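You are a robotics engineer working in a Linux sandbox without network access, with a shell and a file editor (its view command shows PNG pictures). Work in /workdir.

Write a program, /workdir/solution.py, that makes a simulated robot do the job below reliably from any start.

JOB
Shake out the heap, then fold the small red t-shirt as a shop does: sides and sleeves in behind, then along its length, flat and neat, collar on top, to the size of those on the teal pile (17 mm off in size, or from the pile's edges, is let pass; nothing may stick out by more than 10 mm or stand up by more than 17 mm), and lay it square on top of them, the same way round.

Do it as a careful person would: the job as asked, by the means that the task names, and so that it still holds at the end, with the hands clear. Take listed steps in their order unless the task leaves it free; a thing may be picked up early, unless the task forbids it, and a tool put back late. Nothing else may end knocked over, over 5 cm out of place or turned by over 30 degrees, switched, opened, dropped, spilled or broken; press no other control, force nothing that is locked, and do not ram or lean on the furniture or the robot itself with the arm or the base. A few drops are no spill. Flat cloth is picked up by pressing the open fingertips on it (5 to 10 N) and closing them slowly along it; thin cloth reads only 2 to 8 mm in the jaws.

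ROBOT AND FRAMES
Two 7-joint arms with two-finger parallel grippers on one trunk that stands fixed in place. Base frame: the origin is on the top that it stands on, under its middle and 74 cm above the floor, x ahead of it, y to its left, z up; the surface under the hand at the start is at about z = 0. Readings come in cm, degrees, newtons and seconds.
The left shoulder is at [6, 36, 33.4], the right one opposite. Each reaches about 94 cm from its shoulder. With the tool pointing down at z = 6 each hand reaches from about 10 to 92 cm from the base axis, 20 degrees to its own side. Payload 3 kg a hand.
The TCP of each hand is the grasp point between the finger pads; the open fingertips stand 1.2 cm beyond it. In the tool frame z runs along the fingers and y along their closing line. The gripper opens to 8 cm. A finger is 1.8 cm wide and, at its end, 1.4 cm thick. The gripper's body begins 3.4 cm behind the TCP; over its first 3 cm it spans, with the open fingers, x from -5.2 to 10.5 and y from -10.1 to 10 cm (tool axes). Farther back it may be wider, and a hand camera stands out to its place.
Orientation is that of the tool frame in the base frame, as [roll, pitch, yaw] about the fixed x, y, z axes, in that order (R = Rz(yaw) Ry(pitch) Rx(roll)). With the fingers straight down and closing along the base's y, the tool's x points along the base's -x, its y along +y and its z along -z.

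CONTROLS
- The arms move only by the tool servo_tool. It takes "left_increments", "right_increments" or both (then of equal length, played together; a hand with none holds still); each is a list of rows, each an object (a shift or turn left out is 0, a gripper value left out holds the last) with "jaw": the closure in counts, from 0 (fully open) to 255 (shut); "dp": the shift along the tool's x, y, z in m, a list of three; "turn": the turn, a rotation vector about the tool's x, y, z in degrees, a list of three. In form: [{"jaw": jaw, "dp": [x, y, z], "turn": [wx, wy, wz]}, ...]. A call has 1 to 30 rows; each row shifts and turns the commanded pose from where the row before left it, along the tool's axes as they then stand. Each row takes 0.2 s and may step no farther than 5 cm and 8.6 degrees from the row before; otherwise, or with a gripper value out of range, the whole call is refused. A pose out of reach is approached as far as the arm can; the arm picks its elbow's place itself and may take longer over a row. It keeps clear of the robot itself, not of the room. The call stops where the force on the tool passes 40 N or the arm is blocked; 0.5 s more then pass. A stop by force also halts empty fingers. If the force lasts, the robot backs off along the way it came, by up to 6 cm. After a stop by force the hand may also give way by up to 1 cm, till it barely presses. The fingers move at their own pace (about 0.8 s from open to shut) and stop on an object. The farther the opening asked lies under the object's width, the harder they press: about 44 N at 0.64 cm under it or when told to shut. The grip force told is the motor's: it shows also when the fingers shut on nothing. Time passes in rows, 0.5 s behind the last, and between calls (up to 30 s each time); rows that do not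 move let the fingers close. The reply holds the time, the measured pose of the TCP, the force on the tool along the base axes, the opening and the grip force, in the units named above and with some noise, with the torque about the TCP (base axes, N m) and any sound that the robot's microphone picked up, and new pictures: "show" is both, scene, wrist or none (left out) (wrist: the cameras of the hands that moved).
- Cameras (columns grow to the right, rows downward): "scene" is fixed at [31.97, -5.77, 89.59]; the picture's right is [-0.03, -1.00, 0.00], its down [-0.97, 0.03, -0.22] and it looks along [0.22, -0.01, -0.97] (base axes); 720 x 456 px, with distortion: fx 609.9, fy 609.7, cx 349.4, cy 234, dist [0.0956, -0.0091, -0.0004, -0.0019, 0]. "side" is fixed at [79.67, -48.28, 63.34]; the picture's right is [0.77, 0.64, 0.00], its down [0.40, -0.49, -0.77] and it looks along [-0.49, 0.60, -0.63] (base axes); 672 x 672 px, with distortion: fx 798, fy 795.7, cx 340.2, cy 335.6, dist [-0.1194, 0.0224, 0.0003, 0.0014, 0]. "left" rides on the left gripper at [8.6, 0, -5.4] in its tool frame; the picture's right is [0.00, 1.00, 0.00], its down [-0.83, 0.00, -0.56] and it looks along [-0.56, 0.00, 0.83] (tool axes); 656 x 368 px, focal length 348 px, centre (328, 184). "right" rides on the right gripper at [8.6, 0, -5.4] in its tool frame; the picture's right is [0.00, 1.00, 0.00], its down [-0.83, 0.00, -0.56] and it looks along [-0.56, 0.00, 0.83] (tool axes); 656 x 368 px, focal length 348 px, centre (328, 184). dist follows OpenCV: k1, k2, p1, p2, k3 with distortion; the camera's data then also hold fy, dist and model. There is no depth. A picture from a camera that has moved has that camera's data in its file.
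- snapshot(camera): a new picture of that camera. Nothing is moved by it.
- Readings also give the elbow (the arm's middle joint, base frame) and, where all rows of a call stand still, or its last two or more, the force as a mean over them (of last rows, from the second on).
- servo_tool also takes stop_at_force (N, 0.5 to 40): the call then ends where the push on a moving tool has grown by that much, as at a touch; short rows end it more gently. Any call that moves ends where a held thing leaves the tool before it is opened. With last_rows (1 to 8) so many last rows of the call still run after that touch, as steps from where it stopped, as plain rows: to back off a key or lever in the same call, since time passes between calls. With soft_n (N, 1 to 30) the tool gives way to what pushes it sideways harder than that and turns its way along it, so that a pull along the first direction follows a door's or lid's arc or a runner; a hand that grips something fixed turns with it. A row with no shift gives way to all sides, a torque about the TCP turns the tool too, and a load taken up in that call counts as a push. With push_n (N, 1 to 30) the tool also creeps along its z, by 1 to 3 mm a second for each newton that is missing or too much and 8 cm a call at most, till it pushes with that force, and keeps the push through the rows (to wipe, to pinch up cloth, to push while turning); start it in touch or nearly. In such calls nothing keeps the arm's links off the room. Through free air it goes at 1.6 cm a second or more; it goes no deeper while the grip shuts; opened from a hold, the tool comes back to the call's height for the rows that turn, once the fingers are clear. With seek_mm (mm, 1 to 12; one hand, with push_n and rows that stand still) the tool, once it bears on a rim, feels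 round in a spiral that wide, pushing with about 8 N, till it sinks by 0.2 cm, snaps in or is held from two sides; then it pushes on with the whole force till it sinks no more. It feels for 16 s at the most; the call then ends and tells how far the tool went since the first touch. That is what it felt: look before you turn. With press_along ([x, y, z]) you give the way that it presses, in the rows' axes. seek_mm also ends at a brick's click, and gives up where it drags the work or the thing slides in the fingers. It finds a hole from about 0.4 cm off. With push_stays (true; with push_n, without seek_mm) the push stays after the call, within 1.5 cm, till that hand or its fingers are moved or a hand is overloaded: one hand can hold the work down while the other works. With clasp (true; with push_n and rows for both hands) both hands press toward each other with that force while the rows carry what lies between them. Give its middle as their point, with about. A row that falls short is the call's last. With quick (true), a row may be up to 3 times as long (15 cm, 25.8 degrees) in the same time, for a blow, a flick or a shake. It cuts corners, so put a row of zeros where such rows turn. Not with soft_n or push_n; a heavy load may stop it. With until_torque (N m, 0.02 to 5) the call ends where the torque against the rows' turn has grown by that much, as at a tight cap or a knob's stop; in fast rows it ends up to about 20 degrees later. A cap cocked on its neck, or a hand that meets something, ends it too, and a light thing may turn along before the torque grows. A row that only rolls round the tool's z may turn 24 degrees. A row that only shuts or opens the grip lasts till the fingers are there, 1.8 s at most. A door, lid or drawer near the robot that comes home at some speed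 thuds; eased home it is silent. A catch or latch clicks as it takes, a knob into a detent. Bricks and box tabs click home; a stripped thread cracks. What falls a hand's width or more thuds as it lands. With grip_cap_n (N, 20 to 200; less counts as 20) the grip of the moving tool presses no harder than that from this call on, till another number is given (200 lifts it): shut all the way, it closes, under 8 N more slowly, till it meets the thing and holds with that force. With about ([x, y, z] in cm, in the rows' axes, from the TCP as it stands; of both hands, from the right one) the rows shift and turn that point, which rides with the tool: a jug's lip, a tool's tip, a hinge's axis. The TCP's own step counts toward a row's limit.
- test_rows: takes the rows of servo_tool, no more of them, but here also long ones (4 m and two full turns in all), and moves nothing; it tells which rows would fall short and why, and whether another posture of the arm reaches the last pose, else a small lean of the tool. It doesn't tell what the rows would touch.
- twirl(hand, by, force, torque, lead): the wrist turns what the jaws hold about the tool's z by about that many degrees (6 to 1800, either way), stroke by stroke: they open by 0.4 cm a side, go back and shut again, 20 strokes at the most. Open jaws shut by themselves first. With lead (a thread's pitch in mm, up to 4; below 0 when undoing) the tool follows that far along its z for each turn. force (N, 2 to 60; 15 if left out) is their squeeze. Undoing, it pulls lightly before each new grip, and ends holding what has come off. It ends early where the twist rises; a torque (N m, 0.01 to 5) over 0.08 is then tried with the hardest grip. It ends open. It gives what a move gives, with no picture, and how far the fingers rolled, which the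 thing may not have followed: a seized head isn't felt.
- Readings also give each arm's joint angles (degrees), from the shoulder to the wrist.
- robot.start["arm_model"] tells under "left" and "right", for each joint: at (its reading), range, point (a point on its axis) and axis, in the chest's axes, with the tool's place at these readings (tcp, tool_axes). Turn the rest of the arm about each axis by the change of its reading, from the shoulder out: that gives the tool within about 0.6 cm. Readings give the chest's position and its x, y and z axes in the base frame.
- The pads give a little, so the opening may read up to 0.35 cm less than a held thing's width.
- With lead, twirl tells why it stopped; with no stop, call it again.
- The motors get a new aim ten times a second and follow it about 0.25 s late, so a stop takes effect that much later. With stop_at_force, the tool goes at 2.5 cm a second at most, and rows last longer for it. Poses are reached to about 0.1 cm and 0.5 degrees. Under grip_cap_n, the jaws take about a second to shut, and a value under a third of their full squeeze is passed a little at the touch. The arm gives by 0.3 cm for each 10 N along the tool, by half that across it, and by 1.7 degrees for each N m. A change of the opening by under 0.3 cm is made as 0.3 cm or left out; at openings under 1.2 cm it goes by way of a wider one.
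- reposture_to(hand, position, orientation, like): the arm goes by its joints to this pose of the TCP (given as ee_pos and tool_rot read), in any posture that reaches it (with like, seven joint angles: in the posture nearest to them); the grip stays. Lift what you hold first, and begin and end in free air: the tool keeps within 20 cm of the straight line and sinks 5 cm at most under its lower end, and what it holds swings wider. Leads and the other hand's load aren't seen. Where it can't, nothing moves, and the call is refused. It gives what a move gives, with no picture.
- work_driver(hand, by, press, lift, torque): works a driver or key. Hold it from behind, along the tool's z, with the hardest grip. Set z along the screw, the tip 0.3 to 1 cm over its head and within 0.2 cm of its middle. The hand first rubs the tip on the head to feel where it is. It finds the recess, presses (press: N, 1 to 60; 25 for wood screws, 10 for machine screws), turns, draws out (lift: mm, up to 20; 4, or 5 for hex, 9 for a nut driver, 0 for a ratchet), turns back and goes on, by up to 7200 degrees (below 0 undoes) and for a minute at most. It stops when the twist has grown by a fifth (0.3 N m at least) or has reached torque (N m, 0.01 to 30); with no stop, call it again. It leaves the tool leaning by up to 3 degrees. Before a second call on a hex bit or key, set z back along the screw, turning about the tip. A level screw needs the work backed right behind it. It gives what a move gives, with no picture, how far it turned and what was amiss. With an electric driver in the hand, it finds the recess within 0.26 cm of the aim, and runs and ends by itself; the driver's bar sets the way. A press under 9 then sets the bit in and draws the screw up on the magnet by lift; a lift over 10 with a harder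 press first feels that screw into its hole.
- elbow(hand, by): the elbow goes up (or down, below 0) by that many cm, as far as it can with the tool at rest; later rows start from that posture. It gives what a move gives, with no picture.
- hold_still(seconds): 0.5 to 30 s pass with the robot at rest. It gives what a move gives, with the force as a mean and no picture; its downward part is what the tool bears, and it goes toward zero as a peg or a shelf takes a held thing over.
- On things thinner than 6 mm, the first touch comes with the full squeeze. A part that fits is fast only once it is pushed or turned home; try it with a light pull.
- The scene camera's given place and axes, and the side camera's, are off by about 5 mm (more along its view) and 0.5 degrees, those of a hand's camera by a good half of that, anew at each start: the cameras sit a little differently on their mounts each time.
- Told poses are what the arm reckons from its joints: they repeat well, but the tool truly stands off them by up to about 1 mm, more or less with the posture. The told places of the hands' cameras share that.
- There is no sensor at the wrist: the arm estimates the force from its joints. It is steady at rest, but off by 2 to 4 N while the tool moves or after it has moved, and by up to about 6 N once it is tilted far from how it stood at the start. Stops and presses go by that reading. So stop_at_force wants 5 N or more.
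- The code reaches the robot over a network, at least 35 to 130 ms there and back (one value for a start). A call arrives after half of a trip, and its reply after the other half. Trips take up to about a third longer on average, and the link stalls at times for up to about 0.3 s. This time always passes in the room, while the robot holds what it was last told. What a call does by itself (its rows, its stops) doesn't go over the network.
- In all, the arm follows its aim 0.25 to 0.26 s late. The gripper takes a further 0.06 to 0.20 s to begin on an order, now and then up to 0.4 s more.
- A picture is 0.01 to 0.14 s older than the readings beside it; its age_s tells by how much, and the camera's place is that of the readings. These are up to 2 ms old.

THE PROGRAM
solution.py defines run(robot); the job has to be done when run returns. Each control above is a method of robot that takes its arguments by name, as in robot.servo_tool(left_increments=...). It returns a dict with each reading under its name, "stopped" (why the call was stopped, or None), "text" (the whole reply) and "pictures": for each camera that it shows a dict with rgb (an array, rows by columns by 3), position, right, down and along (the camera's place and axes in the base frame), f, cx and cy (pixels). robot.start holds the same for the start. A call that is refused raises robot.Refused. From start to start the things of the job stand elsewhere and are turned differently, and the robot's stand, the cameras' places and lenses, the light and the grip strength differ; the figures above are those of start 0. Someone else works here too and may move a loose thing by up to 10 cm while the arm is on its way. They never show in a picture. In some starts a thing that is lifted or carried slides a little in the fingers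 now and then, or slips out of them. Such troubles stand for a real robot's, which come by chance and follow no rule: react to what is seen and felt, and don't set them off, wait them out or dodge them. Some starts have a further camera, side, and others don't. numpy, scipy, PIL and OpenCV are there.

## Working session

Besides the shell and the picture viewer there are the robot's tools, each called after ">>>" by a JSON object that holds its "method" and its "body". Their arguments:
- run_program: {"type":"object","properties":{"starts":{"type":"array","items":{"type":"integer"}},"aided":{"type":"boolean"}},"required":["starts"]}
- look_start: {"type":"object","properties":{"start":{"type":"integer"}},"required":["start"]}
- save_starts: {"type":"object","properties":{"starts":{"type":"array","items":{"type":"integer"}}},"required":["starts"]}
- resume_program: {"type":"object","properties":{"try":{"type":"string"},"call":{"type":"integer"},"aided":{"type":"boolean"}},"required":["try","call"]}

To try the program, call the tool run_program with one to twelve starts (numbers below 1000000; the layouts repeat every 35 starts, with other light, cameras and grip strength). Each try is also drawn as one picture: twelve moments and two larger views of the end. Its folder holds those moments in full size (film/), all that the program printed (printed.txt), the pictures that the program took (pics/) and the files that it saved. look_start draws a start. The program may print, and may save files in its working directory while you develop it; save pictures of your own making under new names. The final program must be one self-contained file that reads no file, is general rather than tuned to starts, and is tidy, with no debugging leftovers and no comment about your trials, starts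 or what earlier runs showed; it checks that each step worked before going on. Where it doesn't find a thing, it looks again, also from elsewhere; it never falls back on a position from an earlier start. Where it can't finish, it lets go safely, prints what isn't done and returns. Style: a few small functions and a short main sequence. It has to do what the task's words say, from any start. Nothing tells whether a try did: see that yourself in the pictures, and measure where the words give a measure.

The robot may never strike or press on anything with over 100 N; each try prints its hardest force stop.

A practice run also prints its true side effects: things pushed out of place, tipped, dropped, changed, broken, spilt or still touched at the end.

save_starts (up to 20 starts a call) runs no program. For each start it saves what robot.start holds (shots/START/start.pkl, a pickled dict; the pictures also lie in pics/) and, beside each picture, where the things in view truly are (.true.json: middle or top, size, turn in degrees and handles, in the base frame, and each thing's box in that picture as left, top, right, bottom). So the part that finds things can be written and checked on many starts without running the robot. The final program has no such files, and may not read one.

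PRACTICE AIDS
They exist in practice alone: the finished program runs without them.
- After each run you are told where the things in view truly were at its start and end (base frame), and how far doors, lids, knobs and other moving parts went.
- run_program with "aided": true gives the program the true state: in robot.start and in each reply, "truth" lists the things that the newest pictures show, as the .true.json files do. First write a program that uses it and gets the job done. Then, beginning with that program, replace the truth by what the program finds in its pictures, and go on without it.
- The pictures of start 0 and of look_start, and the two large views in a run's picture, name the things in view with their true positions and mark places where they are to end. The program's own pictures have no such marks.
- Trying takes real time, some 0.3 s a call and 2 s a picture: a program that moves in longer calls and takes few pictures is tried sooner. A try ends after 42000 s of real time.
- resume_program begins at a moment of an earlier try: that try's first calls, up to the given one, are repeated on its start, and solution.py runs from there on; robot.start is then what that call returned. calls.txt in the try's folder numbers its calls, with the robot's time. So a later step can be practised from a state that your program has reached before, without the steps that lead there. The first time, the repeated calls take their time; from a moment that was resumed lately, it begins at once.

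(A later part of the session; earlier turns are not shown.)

```bash
cd /workdir; cat src/c_*.py src/d_*.py
```

```text
# ---------------------------------------------------------------- the arms: reach and clearance
# A pose is [x, y, z, yaw, tilt x, tilt y] of the fingertips. Untilted, the fingers point down, close across
# the yaw and have their camera behind them; the tilt is the way and the angle by which they point aside.
# A station holds the poses of the left and the right hand, a path is an array of stations, and further
# leading axes hold alternative paths.

TIP = 1.2
CAMERA_PLACE, CAMERA_SLANT = np.array([8.6, 0, -5.4 - TIP]), 26
SHOULDERS = np.array([[6.0, 36.0, 33.4], [6.0, -36.0, 33.4]])
UPPER_ARM, FOREARM, WRIST_OFFSET, HAND_LENGTH = 32.7, 39.3, 8.8, 21.9
# The balls that stand for an arm. Three places and a radius each: for the upper arm along it, out of the elbow's
# crook and sideways; for the forearm likewise from the wrist back; for the hand in the tool's axes.
UPPER_BALLS = np.array([[0, 0, 6, 7], [0, 0, -6, 7], [15, 4, 0, 7.5], [32.7, 0, 5.5, 6.5], [32.7, 0, -5.5, 6.5]])
FORE_BALLS = np.array([[30, 6.3, 0, 6.5], [21, 4.5, 1.5, 7], [13, 2.8, 7.5, 3.7], [7, 1.5, 9, 3.3], [0, 0, 8, 5], [0, 0, 1, 5]])
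HAND_BALLS = np.array([[0, 0, -25.4, 5], [0, 0, -20.5, 4.8], [0, 0, -14.5, 4.8], [0, 6.8, -8.5, 3.8], [0, -6.8, -8.5, 3.8],
                       [8, 0, -7, 3.2], [0, 0, -7.5, 4.5]])
BALL_RADII = np.concatenate([UPPER_BALLS, FORE_BALLS, HAND_BALLS])[:, 3]
UNDERSIDE = np.array([[x, y, -4.6] for x, y in ((-5.2, 0), (10.5, 0), (-3, 10), (3, 10), (-3, -10), (3, -10),
                                                (0, 5), (0, -5), (9, 3), (9, -3), (5, 0))])
COLUMNS = np.array([[6.0, 36.0, 7.5], [6.0, -36.0, 7.5], [0.0, 0.0, 3.0]])  # x, y, radius
TILTS = np.vstack([(0, 0)] + [size * direction(np.arange(0, 360, 360 / count))
                              for size, count in ((10, 6), (20, 8), (32, 10), (45, 10))])  # along and across the yaw
COMFORT = 2.0  # a margin beyond this is worth nothing more

MIDDLE = np.array([46.0, 0.0])  # of the space that both arms reach with ease
HOME = np.array([[47.0, 22, 44, -90, 0, 0], [47, -22, 44, 90, 0, 0]])


def poses(xy, z, yaw, tilt=np.zeros(2)):
    return np.stack(np.broadcast_arrays(xy[..., 0], xy[..., 1], z, yaw, tilt[..., 0], tilt[..., 1]), -1).astype(float)


def tool_axes(pose):
    """The tool's x, y and z axes as the rows of a matrix."""
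    angle, way = np.radians(norm(pose[..., 4:]))[..., None], unit(pose[..., 4:])
    rows = []
    for level in (-direction(pose[..., 3]), direction(pose[..., 3] + 90)):
        part = (level * way).sum(-1, keepdims=True)
        rows.append(np.concatenate([level + part * (np.cos(angle) - 1) * way, part * np.sin(angle)], -1))
    return np.stack(rows + [np.concatenate([np.sin(angle) * way, -np.cos(angle)], -1)], -2)


def middle_yaw(hand, xy):
    """The yaw at which the last joint stands in the middle of its range."""
    return heading(xy - SHOULDERS[hand, :2]) - 45 * SIDES[hand]


def square_to(axis, way):
    """The unit vector at right angles to an axis that is nearest to the given way."""
    return unit(way - (way * axis).sum(-1, keepdims=True) * axis)


def arm_at(hand, pose, room):
    """Middles of the balls that stand for an arm, and its margin of reach and of room for the hand."""
    shoulder, axes = SHOULDERS[hand], tool_axes(pose)
    along = axes[..., 2, :]
    top = pose[..., :3] - HAND_LENGTH * along
    offset = square_to(along, shoulder + (0, 0, 15) - top)
    wrist = top + WRIST_OFFSET * offset
    span, out = norm(wrist - shoulder), unit(wrist - shoulder)
    ahead = np.clip((span ** 2 + UPPER_ARM ** 2 - FOREARM ** 2) / (2 * span * UPPER_ARM), -1, 0.99)[..., None]
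    upper = ahead * out + np.sqrt(1 - ahead ** 2) * square_to(out, np.array([0, 0, 1]))
    elbow = shoulder + UPPER_ARM * upper
    fore = unit(elbow - wrist)
    upper_axes = np.stack([upper, square_to(upper, -out), unit(np.cross(upper, out))], -2)
    fore_axes = np.stack([fore, square_to(fore, out), SIDES[hand] * np.cross(offset, along)], -2)
    balls = np.concatenate([shoulder + UPPER_BALLS[:, :3] @ upper_axes, wrist[..., None, :] + FORE_BALLS[:, :3] @ fore_axes,
                            pose[..., None, :3] + HAND_BALLS[:, :3] @ axes], -2)

    twist = np.abs(pose[..., 3] - middle_yaw(hand, pose[..., :2]))
    bend = np.degrees(np.arccos(np.clip(-(fore * along).sum(-1), -1, 1)))
    leaning_back = -UPPER_ARM * (upper[..., :2] * unit(out[..., :2])).sum(-1)
    columns = norm(balls[..., 9:, None, :2] - COLUMNS[:, :2]) - COLUMNS[:, 2] - BALL_RADII[9:, None]
    body = pose[..., None, :3] + UNDERSIDE @ axes
    over_pile = np.maximum(-lookup(room.pile_depth, body[..., :2]), 3 * (body[..., 2] - room.pile_top - 0.5))
    return balls, np.min([71 - span, span - 23, (155 - twist) / 5, (165 - bend) / 5, columns.min((-1, -2)),
                          elbow[..., 0] + 3, 12 - leaning_back, lookup(room.air_depth, balls[..., 10:, :2]).min(-1),
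                          over_pile.min(-1), 4 * (body[..., 2].min(-1) - 0.8)], 0)


def gap_between(balls, others):
    squares = (balls ** 2).sum(-1)[..., None] + (others ** 2).sum(-1)[..., None, :] - 2 * balls @ others.swapaxes(-1, -2)
    return (np.sqrt(np.abs(squares)) - BALL_RADII - BALL_RADII[:, None]).min((-1, -2))


def margins(stations, room):
    """By how much each station is in reach and clear of the robot, the table and the pile."""
    found = []
    for part in np.array_split(stations.reshape(-1, 2, 6), stations.size // 12000 + 1):
        (left, left_margin), (right, right_margin) = (arm_at(hand, part[:, hand], room) for hand in BOTH)
        found.append(np.min([left_margin, right_margin, gap_between(left, right)], 0))
    return np.concatenate(found).reshape(stations.shape[:-2])


def tilted(stations, room):
    """The stations with each hand at the tilt that gives the most room."""
    along, across = TILTS.T[:, :, None, None, None]
    across = np.where(stations[..., 2:3] < 4, 0, across)  # on the table both fingers have to touch
    options = np.repeat(stations[None], len(TILTS), 0)
    options[..., 4:] += along * direction(stations[..., 3]) + across * direction(stations[..., 3] + 90)
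    arms = [arm_at(hand, options[..., hand, :], room) for hand in BOTH]
    costs, rows = 0.03 * np.moveaxis(norm((options - stations)[..., 4:]), -1, 0), np.arange(len(stations))
    picks = [(np.minimum(margin, COMFORT) - cost).argmax(0) for (_, margin), cost in zip(arms, costs)]
    for hand in BOTH * 2:
        balls, margin = arms[hand]
        gap = gap_between(balls, arms[1 - hand][0][picks[1 - hand], rows])
        picks[hand] = (1.5 * np.minimum(margin, COMFORT) + np.minimum(gap, COMFORT) - 2 * costs[hand]).argmax(0)
    return np.stack([options[picks[hand], rows, hand] for hand in BOTH], -2)


def eased(paths, room):
    """The paths with the hands tilted where they are short of room, and each path's merit: its margin, less for tilts."""
    paths, found = paths.copy(), margins(paths, room)
    tight = np.argwhere((found < COMFORT) & (found.min(-1, keepdims=True) > -16))
    for first in range(0, len(tight), 60):
        index = tuple(tight[first:first + 60].T)
        paths[index] = tilted(paths[index], room)
        found[index] = margins(paths[index], room)
    return paths, np.minimum(found, 1.5 * COMFORT).min(-1) - 0.03 * norm(paths[..., 4:]).mean((-1, -2))


def best_of(paths, room, bonus=0):
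    """The best of some alternative paths."""
    paths, merits = eased(np.asarray(paths), room)
    if merits.max() < -1.5:
        raise Trouble("the arms have no room for the next move")
    return paths[np.argmax(np.where(merits < min(merits.max(), 0), -np.inf, merits + bonus))]


def facing_hands(left, right, left_z, right_z, turn):
    """Stations with the hands facing each other; at no turn the left one is to the left of the right one."""
    return np.stack(np.broadcast_arrays(poses(left, left_z, turn - 90), poses(right, right_z, turn + 90)), -2)


def parked(room):
    """The station with both hands well aside."""
    spots = [poses(SHOULDERS[hand, :2] + 42 * direction(SIDES[hand] * np.arange(40, -41, -10)), 32, -45 * SIDES[hand])
             for hand in BOTH]
    return np.stack([spots[hand][np.argmax(np.minimum(arm_at(hand, spots[hand], room)[1], COMFORT))] for hand in BOTH])


def one_hand(hand, pose, room):
    """Stations with the other hand parked."""
    return np.where(np.arange(2)[:, None] == hand, pose[..., None, :], parked(room))


def swing(start, end, count=7):
    """Stations between two others, the hands turning about their middle."""
    k = np.linspace(0, 1, count + 2)[1:-1]
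    path = start + k[:, None, None] * (end - start)
    first, last = (station[LEFT, :2] - station[RIGHT, :2] for station in (start, end))
    angles = [wrap(heading(line), station[:, 3].mean() + 90) for line, station in ((first, start), (last, end))]
    half = np.interp(k, (0, 1), (norm(first), norm(last)))[:, None] / 2 * direction(np.interp(k, (0, 1), angles))
    path[..., :2] = path[..., :2].mean(1, keepdims=True) + SIDES[:, None] * half[:, None]
    return path


def moved(station, by=(0, 0), z=None):
    """The station shifted over the table, and set to another height."""
    station = station + np.r_[by, 0, 0, 0, 0]
    if z is not None:
        station[..., 2] = z
    return station


# ---------------------------------------------------------------- the arms: moving

class Rig:
    """The robot with its latest readings."""

    def __init__(self, robot):
        self.robot, self.now = robot, robot.start

    def tool(self, hand):
        turn = Rotation.from_euler("xyz", self.now[NAMES[hand] + "_tool_rot"], degrees=True)
        return np.array(self.now[NAMES[hand] + "_ee_pos"]), turn

    def pose(self, hand):
        place, turn = self.tool(hand)
        _, closing, along = turn.as_matrix().T
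        tip, tilt = place + TIP * along, unit(along[:2]) * np.degrees(np.arccos(np.clip(-along[2], -1, 1)))
        untilted = tool_axes(poses(tip, 0, 0, tilt)) @ closing
        return poses(tip, tip[2], wrap(heading(untilted * (-1, 1, 1)) - 90, middle_yaw(hand, tip[:2])), tilt)

    def station(self):
        return np.stack([self.pose(hand) for hand in BOTH])

    def holds(self, hands=BOTH):
        return all(self.now[NAMES[hand] + "_finger_gap"] > 0.08 for hand in hands)

    def check_hold(self):
        require(self.holds(), "the cloth slipped out of the fingers")

    def rows(self, hand, path, jaws):
        place, turn = self.tool(hand)
        rows = []
        for index, pose in enumerate(path[:, hand]):
            axes = tool_axes(pose)
            next_place, next_turn = pose[:3] - TIP * axes[2], Rotation.from_matrix(axes.T)
            rows.append({"dp": (turn.inv().apply(next_place - place) / 100).tolist(),
                         "turn": (turn.inv() * next_turn).as_rotvec(degrees=True).tolist()})
            if index in jaws:
                rows[-1]["jaw"] = int(round(255 * (1 - jaws[index] / 8)))
            place, turn = next_place, next_turn
        return rows

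    def play(self, path, hands=BOTH, jaws=(), **options):
        """One call with a row for each station; jaws maps row numbers to openings."""
        rows = {NAMES[hand] + "_increments": self.rows(hand, np.asarray(path), jaws) for hand in hands}
        self.now = self.robot.servo_tool(**rows, **options)

    def go(self, *legs, hands=BOTH, step=4.6, opening=None, **options):
        """Move through stations and paths, and check that the hands got there."""
        path = np.concatenate([np.reshape(leg, (-1, 2, 6)) for leg in (self.station(),) + legs])
        moves = np.diff(path, axis=0)[:, hands]
        turning = (np.abs(moves[..., 3]) + 0.6 * norm(moves[..., 4:])) / 7 + norm(moves[..., 4:]) / 17
        ends = np.r_[0, np.cumsum(np.maximum((norm(moves[..., :3]) + 0.15 * turning) / step, turning).max(1) + 1e-3)]
        at = np.linspace(0, ends[-1], int(ends[-1]) + 2)[1:]
        rows = np.stack([np.interp(at, ends, column) for column in path.reshape(-1, 12).T], -1).reshape(-1, 2, 6)
        for first in range(0, len(rows), 30):
            part = rows[first:first + 30]
            self.play(part, hands, () if opening is None or first else {0: opening}, **options)
            if self.now["stopped"] and "stop_at_force" in options:
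                return
            if self.now["stopped"] or norm((self.station() - part[-1])[hands, :3]).max() > 2:
                raise Trouble("a move was cut short: %s" % (self.now["stopped"] or "out of reach"))

    def reposture(self, hand, pose):
        """Take one hand to a pose by the joints, with the elbow up."""
        axes, bearing = tool_axes(pose), heading(pose[:2] - SHOULDERS[hand, :2])
        self.now = self.robot.reposture_to(
            hand=NAMES[hand], position=(pose[:3] - TIP * axes[2]).tolist(),
            orientation=Rotation.from_matrix(axes.T).as_euler("xyz", degrees=True).tolist(),
            like=np.array([-SIDES[hand] * bearing, 0, 0, 125, 0, 55, SIDES[hand] * (pose[3] - bearing)]).tolist())
        if self.now["stopped"]:
            raise Trouble("a move was cut short: %s" % self.now["stopped"])

    def jump(self, goal, room):
        """Take the empty hands to a station in free air, one after the other."""
        here = self.station()
        if here[:, 2].min() < 15:
            raised = moved(here, 4 * unit(MIDDLE - here[:, :2].mean(0)), np.maximum(here[:, 2], 18))
            with suppress(Trouble):
                self.go(eased(raised[None], room)[0])
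        halfway = margins(np.where(np.eye(2, dtype=bool)[..., None], goal, self.station()), room)
        first, aside = np.argmax(halfway), parked(room)
        plans = [[(hand, goal), (1 - hand, goal)] for hand in (first, 1 - first) if halfway[hand] > -3]
        plans += [[(1 - hand, aside), (hand, goal), (1 - hand, goal)] for hand in (first, 1 - first)]
        plans += [[(first, HOME), (1 - first, aside), (first, goal), (1 - first, goal)]]
        for plan in plans:
            with suppress(self.robot.Refused):
                for hand, station in plan:
                    if np.abs(self.pose(hand) - station[hand]).max() > 2:
                        self.reposture(hand, station[hand])
                return
        raise Trouble("the arms find no way to the next place")

    def raise_elbows(self):
        for hand in BOTH:
            if norm(arm_at(hand, self.pose(hand), EMPTY_ROOM)[0][3:5].mean(0) - self.now[NAMES[hand] + "_elbow"]) > 9:
                with suppress(self.robot.Refused):
                    self.now = self.robot.elbow(hand=NAMES[hand], by=20)

    def travel(self, goal, room, height, *then, **options):
        """Go to a station by the clearest of several ways at the given height, and then on."""
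        here, ways = self.station(), []
        start, end = (poses(station, np.maximum(station[:, 2], height), station[:, 3]) for station in (here, goal))
        straight = start + np.linspace(0, 1, 9)[1:-1, None, None] * (end - start)
        for way in (straight, swing(start, end)):
            for detour in ((0, 0), MIDDLE - way[3, :, :2].mean(0), (10, 0)):
                ways.append(np.concatenate([[start], way + np.hanning(9)[1:-1, None, None] * np.r_[detour, 0, 0, 0, 0], [end]]))
        spread = [norm(way[:, LEFT, :2] - way[:, RIGHT, :2]) for way in ways]
        strain = np.array([np.abs(line - np.linspace(line[0], line[-1], len(line))).max() for line in spread])
        self.go(best_of(ways, room, -0.3 * strain - np.tile((0, 0.8, 0.8), 2)), goal, *then, **options)

    def picture(self, hand):
        picture = self.robot.snapshot(camera=NAMES[hand])["pictures"][NAMES[hand]]
        return {key: np.asarray(picture[key]) for key in ("rgb", "position", "right", "down", "along", "f", "cx", "cy")}


# ---------------------------------------------------------------- finding things

Box = namedtuple("Box", "frame width length")  # the frame's origin is the middle
Room = namedtuple("Room", "table free_depth air_depth pile_depth pile_top")
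EMPTY_ROOM = Room(None, None, np.full(MAP_XY.shape[:2], 99.0), np.full(MAP_XY.shape[:2], -99.0), 0.0)
PILE_TOP = 4.2  # a tray and two folded shirts

# Half the outline of a flat t-shirt of this cut, from the hem's middle round to the neck.
HEM_CORNER, ARMPIT, CUFF_LOW, CUFF_HIGH, SHOULDER, NECK_SIDE, NECK = HALF_SHIRT = np.array(
    [(15.9, 0), (15.9, 23.8), (20, 25), (24, 33), (14, 39.1), (5.2, 42.5), (0, 41.5)])
MIRROR = np.array([-1, 1])
SHIRT = trace(np.vstack([HALF_SHIRT, HALF_SHIRT[::-1] * MIRROR, HEM_CORNER]))
BODY = SHIRT[(SHIRT[:, 1] < ARMPIT[1] - 2) | (np.abs(SHIRT[:, 0]) < SHOULDER[0] - 1)]


def survey(rig, room, aside=0):
    """Pictures of the whole table from both hands."""
    pictures = []
    for tilt in (0, -23, -45):
        rig.jump(poses(np.array([[42, 20 + aside], [42, -20 - aside]]), 47, 0, np.array([tilt, 0])), room)
        pictures += [rig.picture(hand) for hand in BOTH]
    return pictures


def opposite_views(rig, room, target, angle, distance, slant):
    """Two pictures of a point [x, y, z] by one hand, slanting in from opposite sides, best along the angle."""
    options = []
    for hand, off, less in product(BOTH, (0, 20, -20, 45, -45, 90), (0, 5, 10)):
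        yaws, lean = wrap(angle + off, middle_yaw(hand, target[:2]) - 90, 180) + np.array([0, 180]), slant - less
        pose = poses(target, target[2] + distance * np.cos(np.radians(lean)), yaws, (lean - CAMERA_SLANT) * direction(yaws))
        pose[:, :2] -= distance * np.sin(np.radians(lean)) * direction(yaws)
        pose[:, :3] -= CAMERA_PLACE @ tool_axes(pose)
        path = one_hand(hand, pose, room)
        cost = abs(off) / 60 + less / 5 + 0.01 * norm(target - SHOULDERS[hand])
        options.append((min(2 * margins(path, room).min(), 4) - cost, hand, path))
    _, hand, path = max(options, key=lambda option: option[0])
    pictures = []
    for station in sorted(best_of([path], room) if margins(path, room).min() < 0 else path,
                          key=lambda station: abs(station - rig.station())[hand, 3]):
        rig.jump(station, room)
        pictures.append(balanced(rig.picture(hand), room.table))
    return pictures


def box_round(mask, angle):
    """The least rectangle round a mask, with its length nearest to the given angle."""
    points = MAP_XY[mask]
    frames = [Frame(np.zeros(2), angle + turn) for turn in np.arange(-45, 45, 0.5)]
    ends = np.array([np.percentile(frame.local(points[::3]), (0.5, 99.5), axis=0) for frame in frames])
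    frame = frames[np.argmin(np.diff(ends, axis=1).prod(-1))]
    low, high = np.percentile(frame.local(points), (0.05, 99.95), axis=0)
    return Box(Frame(frame.at((low + high) / 2), frame.angle), *(high - low + CELL))


def patch_in(pictures, test, z, where):
    return largest(opened(agreed(pictures, test, z) & where, 0.6))


def aligned(pictures, test, z, where):
    """Two opposite views, each moved half way to the other, which cancels the camera's mounting error."""
    masks = [patch_in([picture], test, z, where).astype(np.float32) for picture in pictures]
    both = np.logical_and(*(sample(picture, MAP_XY, z)[1] for picture in pictures)) & where
    first, second = (np.where(both, 2 * mask - 1, 0).astype(np.float32) for mask in masks)
    match = cv2.matchTemplate(np.pad(first, 12), second * (depth_in(both) > 12 * CELL), cv2.TM_CCORR)
    shift = np.r_[CELL * (np.array(np.unravel_index(match.argmax(), match.shape)) - 12), 0]
    return [dict(picture, position=picture["position"] + k * shift) for picture, k in zip(pictures, (-0.5, 0.5))]


def measure_pile(pictures, where):
    """The top shirt of the pile; its frame points to the collar, which is the end with the blunt corners."""
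    mask = patch_in(pictures, is_teal, PILE_TOP, where)
    if not mask.any():
        raise Trouble("the pile is not in view")
    box = box_round(mask, 0)
    whole = patch_in(aligned(pictures, is_teal, PILE_TOP - 1, where), is_teal, PILE_TOP - 1, where)
    fills = []
    for angle in box.frame.angle + np.arange(0, 360, 90):
        end = box_round(whole, angle)
        strip = np.stack(np.meshgrid(np.linspace(-0.45, 0.45, 30) * end.width, end.length / 2 - np.linspace(0.2, 2.5, 12)), -1)
        fills.append((lookup(whole, end.frame.at(strip)).mean() + (end.width > end.length), angle, end))
    _, angle, end = min(fills)
    return Box(Frame(box.frame.origin, angle), end.width, end.length)


def room_round(table, pile):
    """What is free on the table, given the pile on its tray and the robot's feet."""
    pile_depth = depth_in(largest(pile, convex=True)) + 1.2
    feet = (norm(MAP_XY[..., None, :] - COLUMNS[:, :2]) - COLUMNS[:, 2]).min(-1)
    air = np.maximum(depth_in(table) + 3, np.minimum(34 - np.abs(MAP_XY[..., 1]), 62 - MAP_XY[..., 0]))
    return Room(table, np.min([depth_in(table), -pile_depth - 2.5, feet - 4], 0), air, pile_depth, 5.0)


def free_spot(room):
    """A place within easy reach with bare table all round."""
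    return MAP_XY.reshape(-1, 2)[(np.minimum(room.free_depth, 22) - 0.3 * norm(MAP_XY - MIDDLE)).argmax()]


def red_patch(pictures, table, z=0.3):
    mask = patch_in(pictures, is_red, z, depth_in(table) > -0.5)
    require(area(mask) > 80, "the red shirt is not in view")
    return mask


def corners_of(mask, reach):
    """The convex corners of a mask's outline, with how far the outline turns at each."""
    contour = max(cv2.findContours(mask.astype(np.uint8), cv2.RETR_EXTERNAL, cv2.CHAIN_APPROX_NONE)[0], key=len)
    points = MAP_XY[contour[:, 0, 1], contour[:, 0, 0]]
    points = trace(np.vstack([points, points[:1]]), 0.25)[:-1]
    count = int(reach / 0.25)
    turn = wrap(heading(np.roll(points, -count, 0) - points) - heading(points - np.roll(points, count, 0)))
    turn *= np.sign(turn.sum())
    peaks = (turn >= np.max([np.roll(turn, k) for k in range(-count, count + 1)], 0)) & (turn > 25)
    return points[peaks], turn[peaks]


def far_tips(mask):
    """Pairs of tips that stick out of a crumpled shirt, the sharpest and farthest apart first."""
    tips, turn = corners_of(mask, 2.5)
    first, second = np.triu_indices(len(tips), 1)
    worth = norm(tips[first] - tips[second]) + 0.03 * np.minimum(turn[first], 90) + 0.03 * np.minimum(turn[second], 90)
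    order = np.argsort(-worth)[:6]
    return np.stack([tips[first], tips[second]], 1)[order], worth[order]


def find_hem(mask):
    """The best match of two square corners a hem's width apart: its frame, its width and its misfit."""
    depth, (tips, _), found = depth_in(mask), corners_of(mask, 3), [(None, 0, np.inf)]
    for a in tips:
        for b in tips[np.abs(norm(tips - a) - 2 * HEM_CORNER[0] + 4) < 5.5]:
            frame, width = Frame((a + b) / 2, heading(a - b) - 90), norm(a - b)
            if lookup(depth, frame.at((0, 6))) > 0:
                rim = trace(np.array([(-1, 9), (-1, 0), (1, 0), (1, 9)]) * (width / 2, 1))
                misfit = [np.minimum(np.abs(lookup(depth, frame.at(line))), 3).mean() for line in (rim, SHIRT)]
                found.append((frame, width, misfit[0] + 0.2 * misfit[1] + 0.1 * abs(width - 2 * HEM_CORNER[0] + 2)))
    return min(found, key=lambda entry: entry[2])


def fitted(mask, frame, outline):
    """The frame, near the given one, in which an outline best follows the mask's edge."""
    depth = depth_in(mask)

    def misfit(change):
        points = Frame(frame.origin + change[:2], frame.angle + 2 * change[2]).at(outline)
        return np.minimum(np.abs(lookup(depth, points)), 2).mean()

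    best = minimize(misfit, np.zeros(3), method="Nelder-Mead", options=dict(initial_simplex=np.eye(4, 3) * 1.5, xatol=0.02))
    return Frame(frame.origin + best.x[:2], frame.angle + 2 * best.x[2])


def edge_of(mask, frame, start, way):
    """The last point of a mask on a line, in the frame's coordinates."""
    line = np.asarray(start, float) + np.arange(0, 45, 0.05)[:, None] * unit(way)
    return line[np.flatnonzero(np.r_[True, lookup(mask, frame.at(line))[1:]])[-1]]


def cuff_of(mask, frame, side):
    """The outermost point of a sleeve."""
    return max((edge_of(mask, frame, (0, v), (side, 0)) for v in range(25, 36)), key=lambda point: side * point[0])


def misfit_of(mask, frame, outline):
    """How far nine tenths of an outline lie from the mask's edge at the most."""
    return np.percentile(np.abs(lookup(depth_in(mask), frame.at(outline))), 90)


def centred(mask, frame, places):
    """The frame along the middle of a folded shirt, and the shirt's widths at the places v."""
    edges = np.array([[edge_of(mask, frame, (0, v), (side, 0))[0] for side in SIDES] for v in places])
    slope, offset = np.polyfit(places, edges.mean(1), 1)
    return Frame(frame.at((offset, 0)), frame.angle + np.degrees(slope)), edges @ SIDES


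def bounds_of(mask, frame):
    """The least and the greatest [u, v] of a mask."""
    return np.percentile(frame.local(MAP_XY[mask]), (0.05, 99.95), axis=0)


def edges_of(mask, frame):
    """The same for the main run of its four edges, whatever sticks out."""
    low, high = bounds_of(mask, frame)
    starts = [(low + high) / 2 + np.linspace(-0.4, 0.4, 17)[:, None] * (high - low) * (1 - way) for way in np.eye(2)]
    return np.array([[np.median([edge_of(mask, frame, start, sign * way) @ way for start in line])
                      for way, line in zip(np.eye(2), starts)] for sign in (-1, 1)])


def detail(picture, xy, z, fine, coarse):
    """The picture's fine pattern of light and dark on a grid of points."""
    brightness = np.log(sample(picture, xy, z)[0].sum(-1))
    return cv2.GaussianBlur(brightness, (0, 0), fine) - cv2.GaussianBlur(brightness, (0, 0), coarse)


def neckline_contrast(pictures, collar):
    """How clearly the deep arc of the front's neckline shows below the collar's tips."""
    step, scores = 0.06, []
    xy = collar.at(np.stack(np.meshgrid(np.arange(-7, 7, step), np.arange(-11, -2, step)), -1))
    u = np.arange(-4, 4, step)
    for picture in pictures:
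        pattern = detail(picture, xy, 0.4, 1.5, 6)
        pattern = np.clip(pattern / pattern[:int(7 / step)].std(), -3, 3)
        scores.append(max(-pattern[((apex + 11 + bend * u ** 2) / step).astype(int), ((u + shift + 7) / step).astype(int)].mean()
                          for apex in np.arange(-7.6, -5, 0.1) for bend in (0.08, 0.1, 0.12, 0.14)
                          for shift in np.arange(-1.5, 1.6, 0.25)))
    return np.mean(scores)


def relief(pictures, xy, heights):
    """For each point, the height at which two pictures match best; not a number where they match at none."""
    matches = []
    for z in heights:
        first, second = (detail(picture, xy, z, 0.8, 4) for picture in pictures)
        both, *each = (cv2.GaussianBlur(product, (0, 0), 5) for product in (first * second, first ** 2, second ** 2))
        matches.append(both / np.sqrt(each[0] * each[1] + 1e-12))
    return np.where(np.max(matches, 0) > 0.6, heights[np.argmax(matches, 0)], np.nan)


def unevenness(pictures, mask, frame):
    """How far the highest part of a packet on the pile stands above most of it."""
    xy = frame.at(np.stack(np.meshgrid(*[np.arange(*ends, 0.08) for ends in bounds_of(mask, frame).T]), -1))
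    heights = np.where(lookup(depth_in(mask), xy) > 0.6, relief(pictures, xy, PILE_TOP + np.arange(0, 6, 0.1)), np.nan)
    if np.isnan(heights).all():
        return 0.0
    return cv2.erode(np.nan_to_num(heights), np.ones((11, 11))).max() - np.nanmedian(heights)


def close_look(rig, room, frame, middle, distance):
    """Two opposite pictures of the cloth that lies round [v, z] of the frame, and its mask."""
    v, z = middle
    pictures = opposite_views(rig, room, np.r_[frame.at((0, v)), z], frame.angle, distance, 18)
    pictures = aligned(pictures, is_red, z, room.table)
    return pictures, red_patch(pictures, room.table, z)


def look_at_pile(rig, room):
    middle, angle = MAP_XY[room.pile_depth > 0].mean(0), box_round(room.pile_depth > 0, 0).frame.angle
    return measure_pile(opposite_views(rig, room, np.r_[middle, PILE_TOP], angle + 45, 46, 25), norm(MAP_XY - middle) < 26)
```

```bash
cd /workdir; cat src/e_*.py src/f_*.py
```

```text
# ---------------------------------------------------------------- the paths of each step
# The functions take a frame, or many at once, and give both ways of sharing the work between the hands.

HEM_INSET = 1.6  # how far from its corners the hem is held
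HEM_HALF = HEM_CORNER[0] - HEM_INSET
GRIP_HALF = 7.0  # how far from its middle the hem is held once the sides are in
CARRY_HALF = 5.9  # the same for the packet's fold; held farther out, the sides swing out as it hangs
LAY_DROP, PUT_DROP, PUT_ON, TAPER = 1.0, 3.2, 0, (0.4, 0.5)
CHANCE = np.random.default_rng(0)
Lay = namedtuple("Lay", "merit frame way next_way half length height")


def either_way(a, b, a_z, b_z, angle):
    """Paths with the left hand on a, and on b; a lies to the left of b, seen along the angle."""
    return np.stack([facing_hands(a, b, a_z, b_z, wrap(angle)), facing_hands(b, a, b_z, a_z, wrap(angle + 180))])


def paired(frame, a, b, turn=0):
    """Paths through two lines of [u, v, z]; a lies to the left of b, seen along the frame after the turn."""
    return either_way(frame.at(a[:, :2]), frame.at(b[:, :2]), a[:, 2], b[:, 2], frame.angle + turn)


def abreast(frame, half, v, z):
    """Paths with the hands side by side, across the frame."""
    line = np.stack(np.broadcast_arrays(half, np.asarray(v, float), z), -1)
    return paired(frame, line, line * (-1, 1, 1))


def pick_paths(frame, half=HEM_HALF, v=2.2):
    """Up from the table and toward the middle."""
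    paths = abreast(frame, half, v, np.array([0, 18, 40]))
    paths[..., :2] += np.array([0, 0.3, 0.7])[:, None, None] * (MIDDLE - paths[..., :2].mean(-2, keepdims=True))
    return paths


def lay_paths(frame, half, length, height):
    """Slanting down and backward, so that the cloth trails out along the frame."""
    return abreast(frame, half, 2.2 + length * np.array([1, 0.66, 0.33, 0.07, 0]),
                   LAY_DROP + (height - LAY_DROP) * np.array([1, 0.66, 0.33, 0.04, 0]))


def arcs(grips, creases, way, arch, thickness, count):
    """For each grip, the line of [u, v, z] that carries it over its crease, and one point for the way out."""
    turn = np.linspace(0, np.pi, count)[:, None]
    reach = ((creases - grips) @ way)[:, None, None]
    lines = np.concatenate([grips[:, None] + way * reach * (1 - np.cos(turn)), thickness + arch * reach * np.sin(turn)], -1)
    return np.concatenate([lines, lines[:, -1:] + np.r_[4 * np.asarray(way), 5]], 1)


def side_fold_paths(frame, side, grips, width, thickness, count=9):
    """The first grip is at the sleeve, the second at the hem, where the crease runs farther in."""
    creases = side * np.array([[width / 2 + TAPER[0], 0], [width / 2 - TAPER[1], 0]])
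    return paired(frame, *arcs(grips, creases, np.array([-side, 0]), 0.75, thickness, count), -90)


def single_paths(frame, line, room):
    """Paths of either hand alone through a line of [u, v, z], with its fingers closing across the frame."""
    xy = frame.at(line[:, :2])
    return np.stack([one_hand(hand, poses(xy, line[:, 2], wrap(frame.angle, middle_yaw(hand, xy.mean(0)), 180)), room)
                     for hand in BOTH])


def length_fold_paths(frame, grips, crease, count=9):
    return paired(frame, *arcs(grips, np.array([0, crease]), np.array([0, 1]), 0.6, 2.2, count))


def transfer_paths(fold, bite, length, pile):
    """Up from the packet's fold, and down on the pile the other way, which turns the packet over."""
    hang, target = length - bite, Frame(pile.frame.origin, pile.frame.angle + 180)
    return (abreast(fold, CARRY_HALF, bite + hang * np.array([0, 0.1, 0.5, 0.6]), (0, 5, 0.7 * hang, hang + 9)),
            abreast(target, CARRY_HALF, length / 2 - bite + PUT_ON - np.array([hang + 3, hang + 3, hang / 2 + 3, 3, 0]),
                    PILE_TOP + np.array([hang + 7, hang + 2.5, hang / 2 + 2.5, PUT_DROP + 0.6, PUT_DROP])))


def merits_of(paths, room):
    return eased(paths, room)[1]


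def spare_room(frames, outline, room):
    return reduce(np.minimum, (lookup(room.free_depth, frames.at([point]))[..., 0] for point in outline))


def frames_with_room(outline, room, most=600):
    """Frames spread over the table in which an outline lies on free wood and the hands come near its foot."""
    grid = np.stack(np.meshgrid(np.arange(10, 80, 2.5), np.arange(-60, 60, 2.5), np.arange(-180, 180, 10)), -1)
    grid = CHANCE.permutation(grid.reshape(-1, 1, 3))
    spare = spare_room(Frame(grid[..., :2], grid[..., 2]), outline, room)
    grid = grid[spare >= min(1, np.sort(spare)[-150])]
    near = margins(abreast(Frame(grid[..., :2], grid[..., 2]), HEM_HALF, (2.2,), 0), room).max((0, 2))
    grid = grid[near >= min(-9, np.sort(near)[-50])][:most]
    return Frame(grid[..., :2], grid[..., 2])


def fold_merits(frames, pile, room):
    """How well the arms can fold a shirt that lies in these frames and take it to the pile."""
    crease = NECK_SIDE[1] - pile.length
    lift, put = transfer_paths(Frame(frames.at((0, crease)), frames.angle), 3, pile.length, pile)
    lift, put = merits_of(lift[..., ::3, :, :], room), merits_of(put, room)
    steps = [length_fold_paths(frames, np.array([(GRIP_HALF, 2.4), (-GRIP_HALF, 2.4)]), crease, 2)]
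    for side in SIDES:
        steps.append(side_fold_paths(frames, side, np.array([(22.5, 29.5), (14.5, 1.5)]) * (side, 1), pile.width, 1, 2))
    transfer = np.minimum(lift.T, np.where(put == put.max(), np.inf, put)).max(-1)
    merits = np.array([transfer] + [merits_of(paths, room).max(0) for paths in steps])
    return 0.8 * merits.min(0) + 0.2 * merits.mean(0)


def best_lays(room, frames, spare, sequels, *extent):
    """The best frame for each way to lay the shirt and each way to go on, whose merits are in `sequels`."""
    laying, lays = merits_of(lay_paths(frames, *extent), room), []
    for way in BOTH:
        for next_way, sequel in sequels:
            merits = 0.8 * np.min([laying[way], sequel, spare], 0) + 0.1 * (laying[way] + sequel + np.minimum(spare, 6))
            index = merits.argmax()
            lays.append(Lay(merits[index], Frame(frames.origin[index, 0], frames.angle[index, 0]), way, next_way, *extent))
    return lays


def lays_by_hem(pile, room):
    """Where the shirt can be laid flat by its hem: to be taken up afresh, and to be folded."""
    frames = frames_with_room(SHIRT[::3], room, 900)
    spare = np.minimum(spare_room(frames, SHIRT, room) - 1, spare_room(frames, [(-15, 43), (15, 43), (0, 46)], room))
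    sequels = list(enumerate(merits_of(pick_paths(frames), room))) + [(None, fold_merits(frames, pile, room))]
    lays = best_lays(room, frames, spare, sequels, HEM_HALF + 0.5, 45, 41)
    return [lay for lay in lays if lay.next_way is not None], [lay for lay in lays if lay.next_way is None]


def lays_to_spread(room):
    """Where the shirt can be laid by its sleeves so that both hands then reach its hem."""
    outline = trace(np.array([(-21, 0), (21, 0), (15, 12), (15, 34), (-15, 34), (-15, 12), (-21, 0)]), 4)
    frames = frames_with_room(outline, room, 1200)
    picks = list(enumerate(merits_of(pick_paths(Frame(frames.at((0, 27)), frames.angle + 180)), room)))
    return best_lays(room, frames, spare_room(frames, outline, room), picks, 23, 36, 30)


# ---------------------------------------------------------------- handling cloth

def approach(rig, room, station, opening, hands=BOTH):
    """Bring the empty hands down to a station from the roomiest place above it."""
    apart, shifts = station[:, :2] - station[::-1, :2], np.vstack([(0, 0), 5 * direction(np.arange(0, 360, 45))])
    above = np.array([moved(station, shift) for shift in shifts])
    above[..., :2] += np.clip(30 - norm(apart), 0, 4)[:, None] * unit(apart)
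    above[..., 2] += 15
    above = eased(np.where(np.isin(BOTH, hands)[:, None], above, station), room)[0]
    rig.jump(above[np.argmax(np.minimum(margins(above, room), 4) - 0.1 * norm(shifts) - 0.02 * norm(above[..., 4:]).sum(1))], room)
    rig.go(moved(station, z=station[:, 2] + 3), station, hands=hands, opening=opening)


def pinch(rig, room, station, opening, toward, clear=1.0, hands=BOTH, down_to=np.inf):
    """Press the open fingertips on the cloth and close them along it, to meet at the station; tells whether they hold it.

    While they close, the hands shift by half the opening times `toward`: one finger then stands still.
    """
    start = moved(station, -opening / 2 * toward)
    start[hands, :3] -= clear * tool_axes(start)[hands, 2]
    approach(rig, room, start, opening, hands)
    rig.play([rig.station()] * int(4 + 3 * clear), hands, push_n=7)
    here, shut = rig.station(), np.linspace(0, 1, 7)
    here[:, 2] = np.minimum(here[:, 2], down_to + 0.015 * norm(here[:, 4:]))
    rig.play([moved(here, k * opening / 2 * toward) for k in np.r_[shut, 1, 1, 1]], hands, dict(enumerate(opening * (1 - shut))))
    rig.go(moved(rig.station(), z=here[:, 2] + 1), hands=hands, opening=0)
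    if rig.holds(hands):
        return True
    let_go(rig, -toward, 1, hands=hands)
    return False


def let_go(rig, way, sweep, opening=2.4, hands=BOTH):
    """Open the fingers the way that the cloth is to fall, sweep on to lay its edge over, and rise."""
    here = rig.station()
    steps = [(k * opening / 2, 0) for k in (0.33, 0.67, 1)]
    steps += [(opening / 2 + k * sweep, z) for k, z in ((0.3, 0), (0.65, 0), (1, 0.2), (1.3, 1.5), (1.3, 5), (1.3, 8))]
    rig.play([moved(here, shift * way, here[:, 2] + z) for shift, z in steps], hands,
             {row: opening * (row + 1) / 3 for row in range(3)})


def shake_and_lay(rig, room, lay, sweep):
    """Pull the hanging shirt taut between the hands, shake it, and lay it down."""
    half = min(norm(np.diff(rig.station()[:, :2], axis=0))[0] / 2, lay.half - 1)
    spots = [abreast(lay.frame, np.r_[half, [lay.half] * 3], v + np.array([0, 0, -5, 5]), 47)[lay.way]
             for v in lay.length * np.array([0.9, 0.65, 0.4])]
    slack, taut = best_of(spots, room, (0.4, 0.2, 0))[:2]
    rig.travel(slack, room, 47)
    rig.raise_elbows()
    rig.go(taut, step=0.5, stop_at_force=5)
    rig.check_hold()
    here = rig.station()
    flick = np.r_[5 * direction(lay.frame.angle), 2, 0, 0, 0]
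    half = norm(np.diff(here[:, :2], axis=0))[0] / 2 - (0.5 if rig.now["stopped"] else 0.1)
    here[:, :2] = here[:, :2].mean(0) + half * unit(here[:, :2] - here[:, :2].mean(0))
    rig.play([here + k * flick for k in (0, 1, -1, 1, -1, 0, 0, 0)], quick=True)
    rig.check_hold()
    rig.go(eased(lay_paths(lay.frame, half, lay.length, lay.height)[lay.way], room)[0], step=3.5)
    rig.check_hold()
    let_go(rig, -direction(lay.frame.angle), sweep, 4)


def spread_by_tips(rig, room, mask, lay):
    """Take the shirt by two far tips, which lets its hem fall free."""
    paths, bonus = [], []
    for (a, b), worth in zip(*far_tips(mask)):
        paths += list(pick_paths(Frame((a + b) / 2, heading(a - b) - 90), norm(a - b) / 2 - 1.6, 0))
        bonus += [2 * worth] * 2
    path = best_of(paths, room, np.array(bonus))
    if pinch(rig, room, path[0], 3.5, np.array([0.1, 0]), clear=3):
        rig.go(path[1:])
        shake_and_lay(rig, room, lay, 0)


def fold_over(rig, room, path, way, opening):
    """Pinch the cloth at the start of a path, carry it over and lay it down; tells whether the fingers got hold of it."""
    if not pinch(rig, room, moved(path[0], z=0), opening, way):
        return False
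    rig.go(path[1:-1], step=1.6)
    rig.check_hold()
    let_go(rig, way, 2)
    return True


def alone(frame, line, room):
    """The better hand's path through a line of [u, v, z], and that hand."""
    paths, merits = eased(single_paths(frame, np.asarray(line, float), room), room)
    hand = int(np.argmax(merits - 0.02 * np.abs(norm(frame.at(line[0][:2]) - SHOULDERS[:, :2]) - 50)))
    return paths[hand], (hand,)


def fetch(rig, room, mask):
    """Carry the shirt with one hand to a free place."""
    spot, goal = MAP_XY.reshape(-1, 2)[(depth_in(mask) + np.minimum(np.abs(room.pile_depth), 5)).argmax()], free_spot(room)
    top, far = room.pile_top * (lookup(room.pile_depth, spot) > -3), norm(goal - spot)
    path, hands = alone(Frame(spot, heading(goal - spot)), [(0, 0, top), (0, far / 3, 42), (0, far - 6, 42), (0, far + 6, 4)], room)
    if pinch(rig, room, moved(path[0], z=path[0, :, 2] - top), 4, np.array([0.1, 0]), 3.5 + top, hands):
        rig.go(path[1:], hands=hands)
        let_go(rig, unit(goal - spot), 0, 5, hands)


def stroke_sleeve(rig, room, frame, side):
    """Stroke a sleeve from its seam to its cuff."""
    path, hands = alone(frame, np.array([(12, 33, 8), (12, 33, 1), (23, 28, 1), (24, 28, 9)]) * (side, 1, 1), room)
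    approach(rig, room, path[0], 0, hands)
    rig.go(path[1:], hands=hands, step=1.3)


def pat(rig, room, frame, lines, z, opening=2.0, spacing=4.0):
    """Press the cloth down to the height z, spot by spot along a polyline of [u, v]."""
    spots = trace(lines, spacing)[:, ::-1] * MIRROR
    path, hands = alone(Frame(frame.origin, frame.angle + 90), np.pad(spots, ((0, 0), (0, 1))), room._replace(pile_top=0))
    path[..., 4:] = path[norm(path[..., 4:]).sum(1).argmax(), :, 4:]
    approach(rig, room, moved(path[0], z=np.maximum(path[0, :, 2], z + 3.5)), opening, hands)
    for first in range(0, len(path), 6):
        rig.play([moved(spot, z=z + up) for spot in path[first:first + 6] for up in (3.5, 0.8, 0, 0, 3.5)], hands)
        require(not rig.now["stopped"], "the patting was cut short")
```

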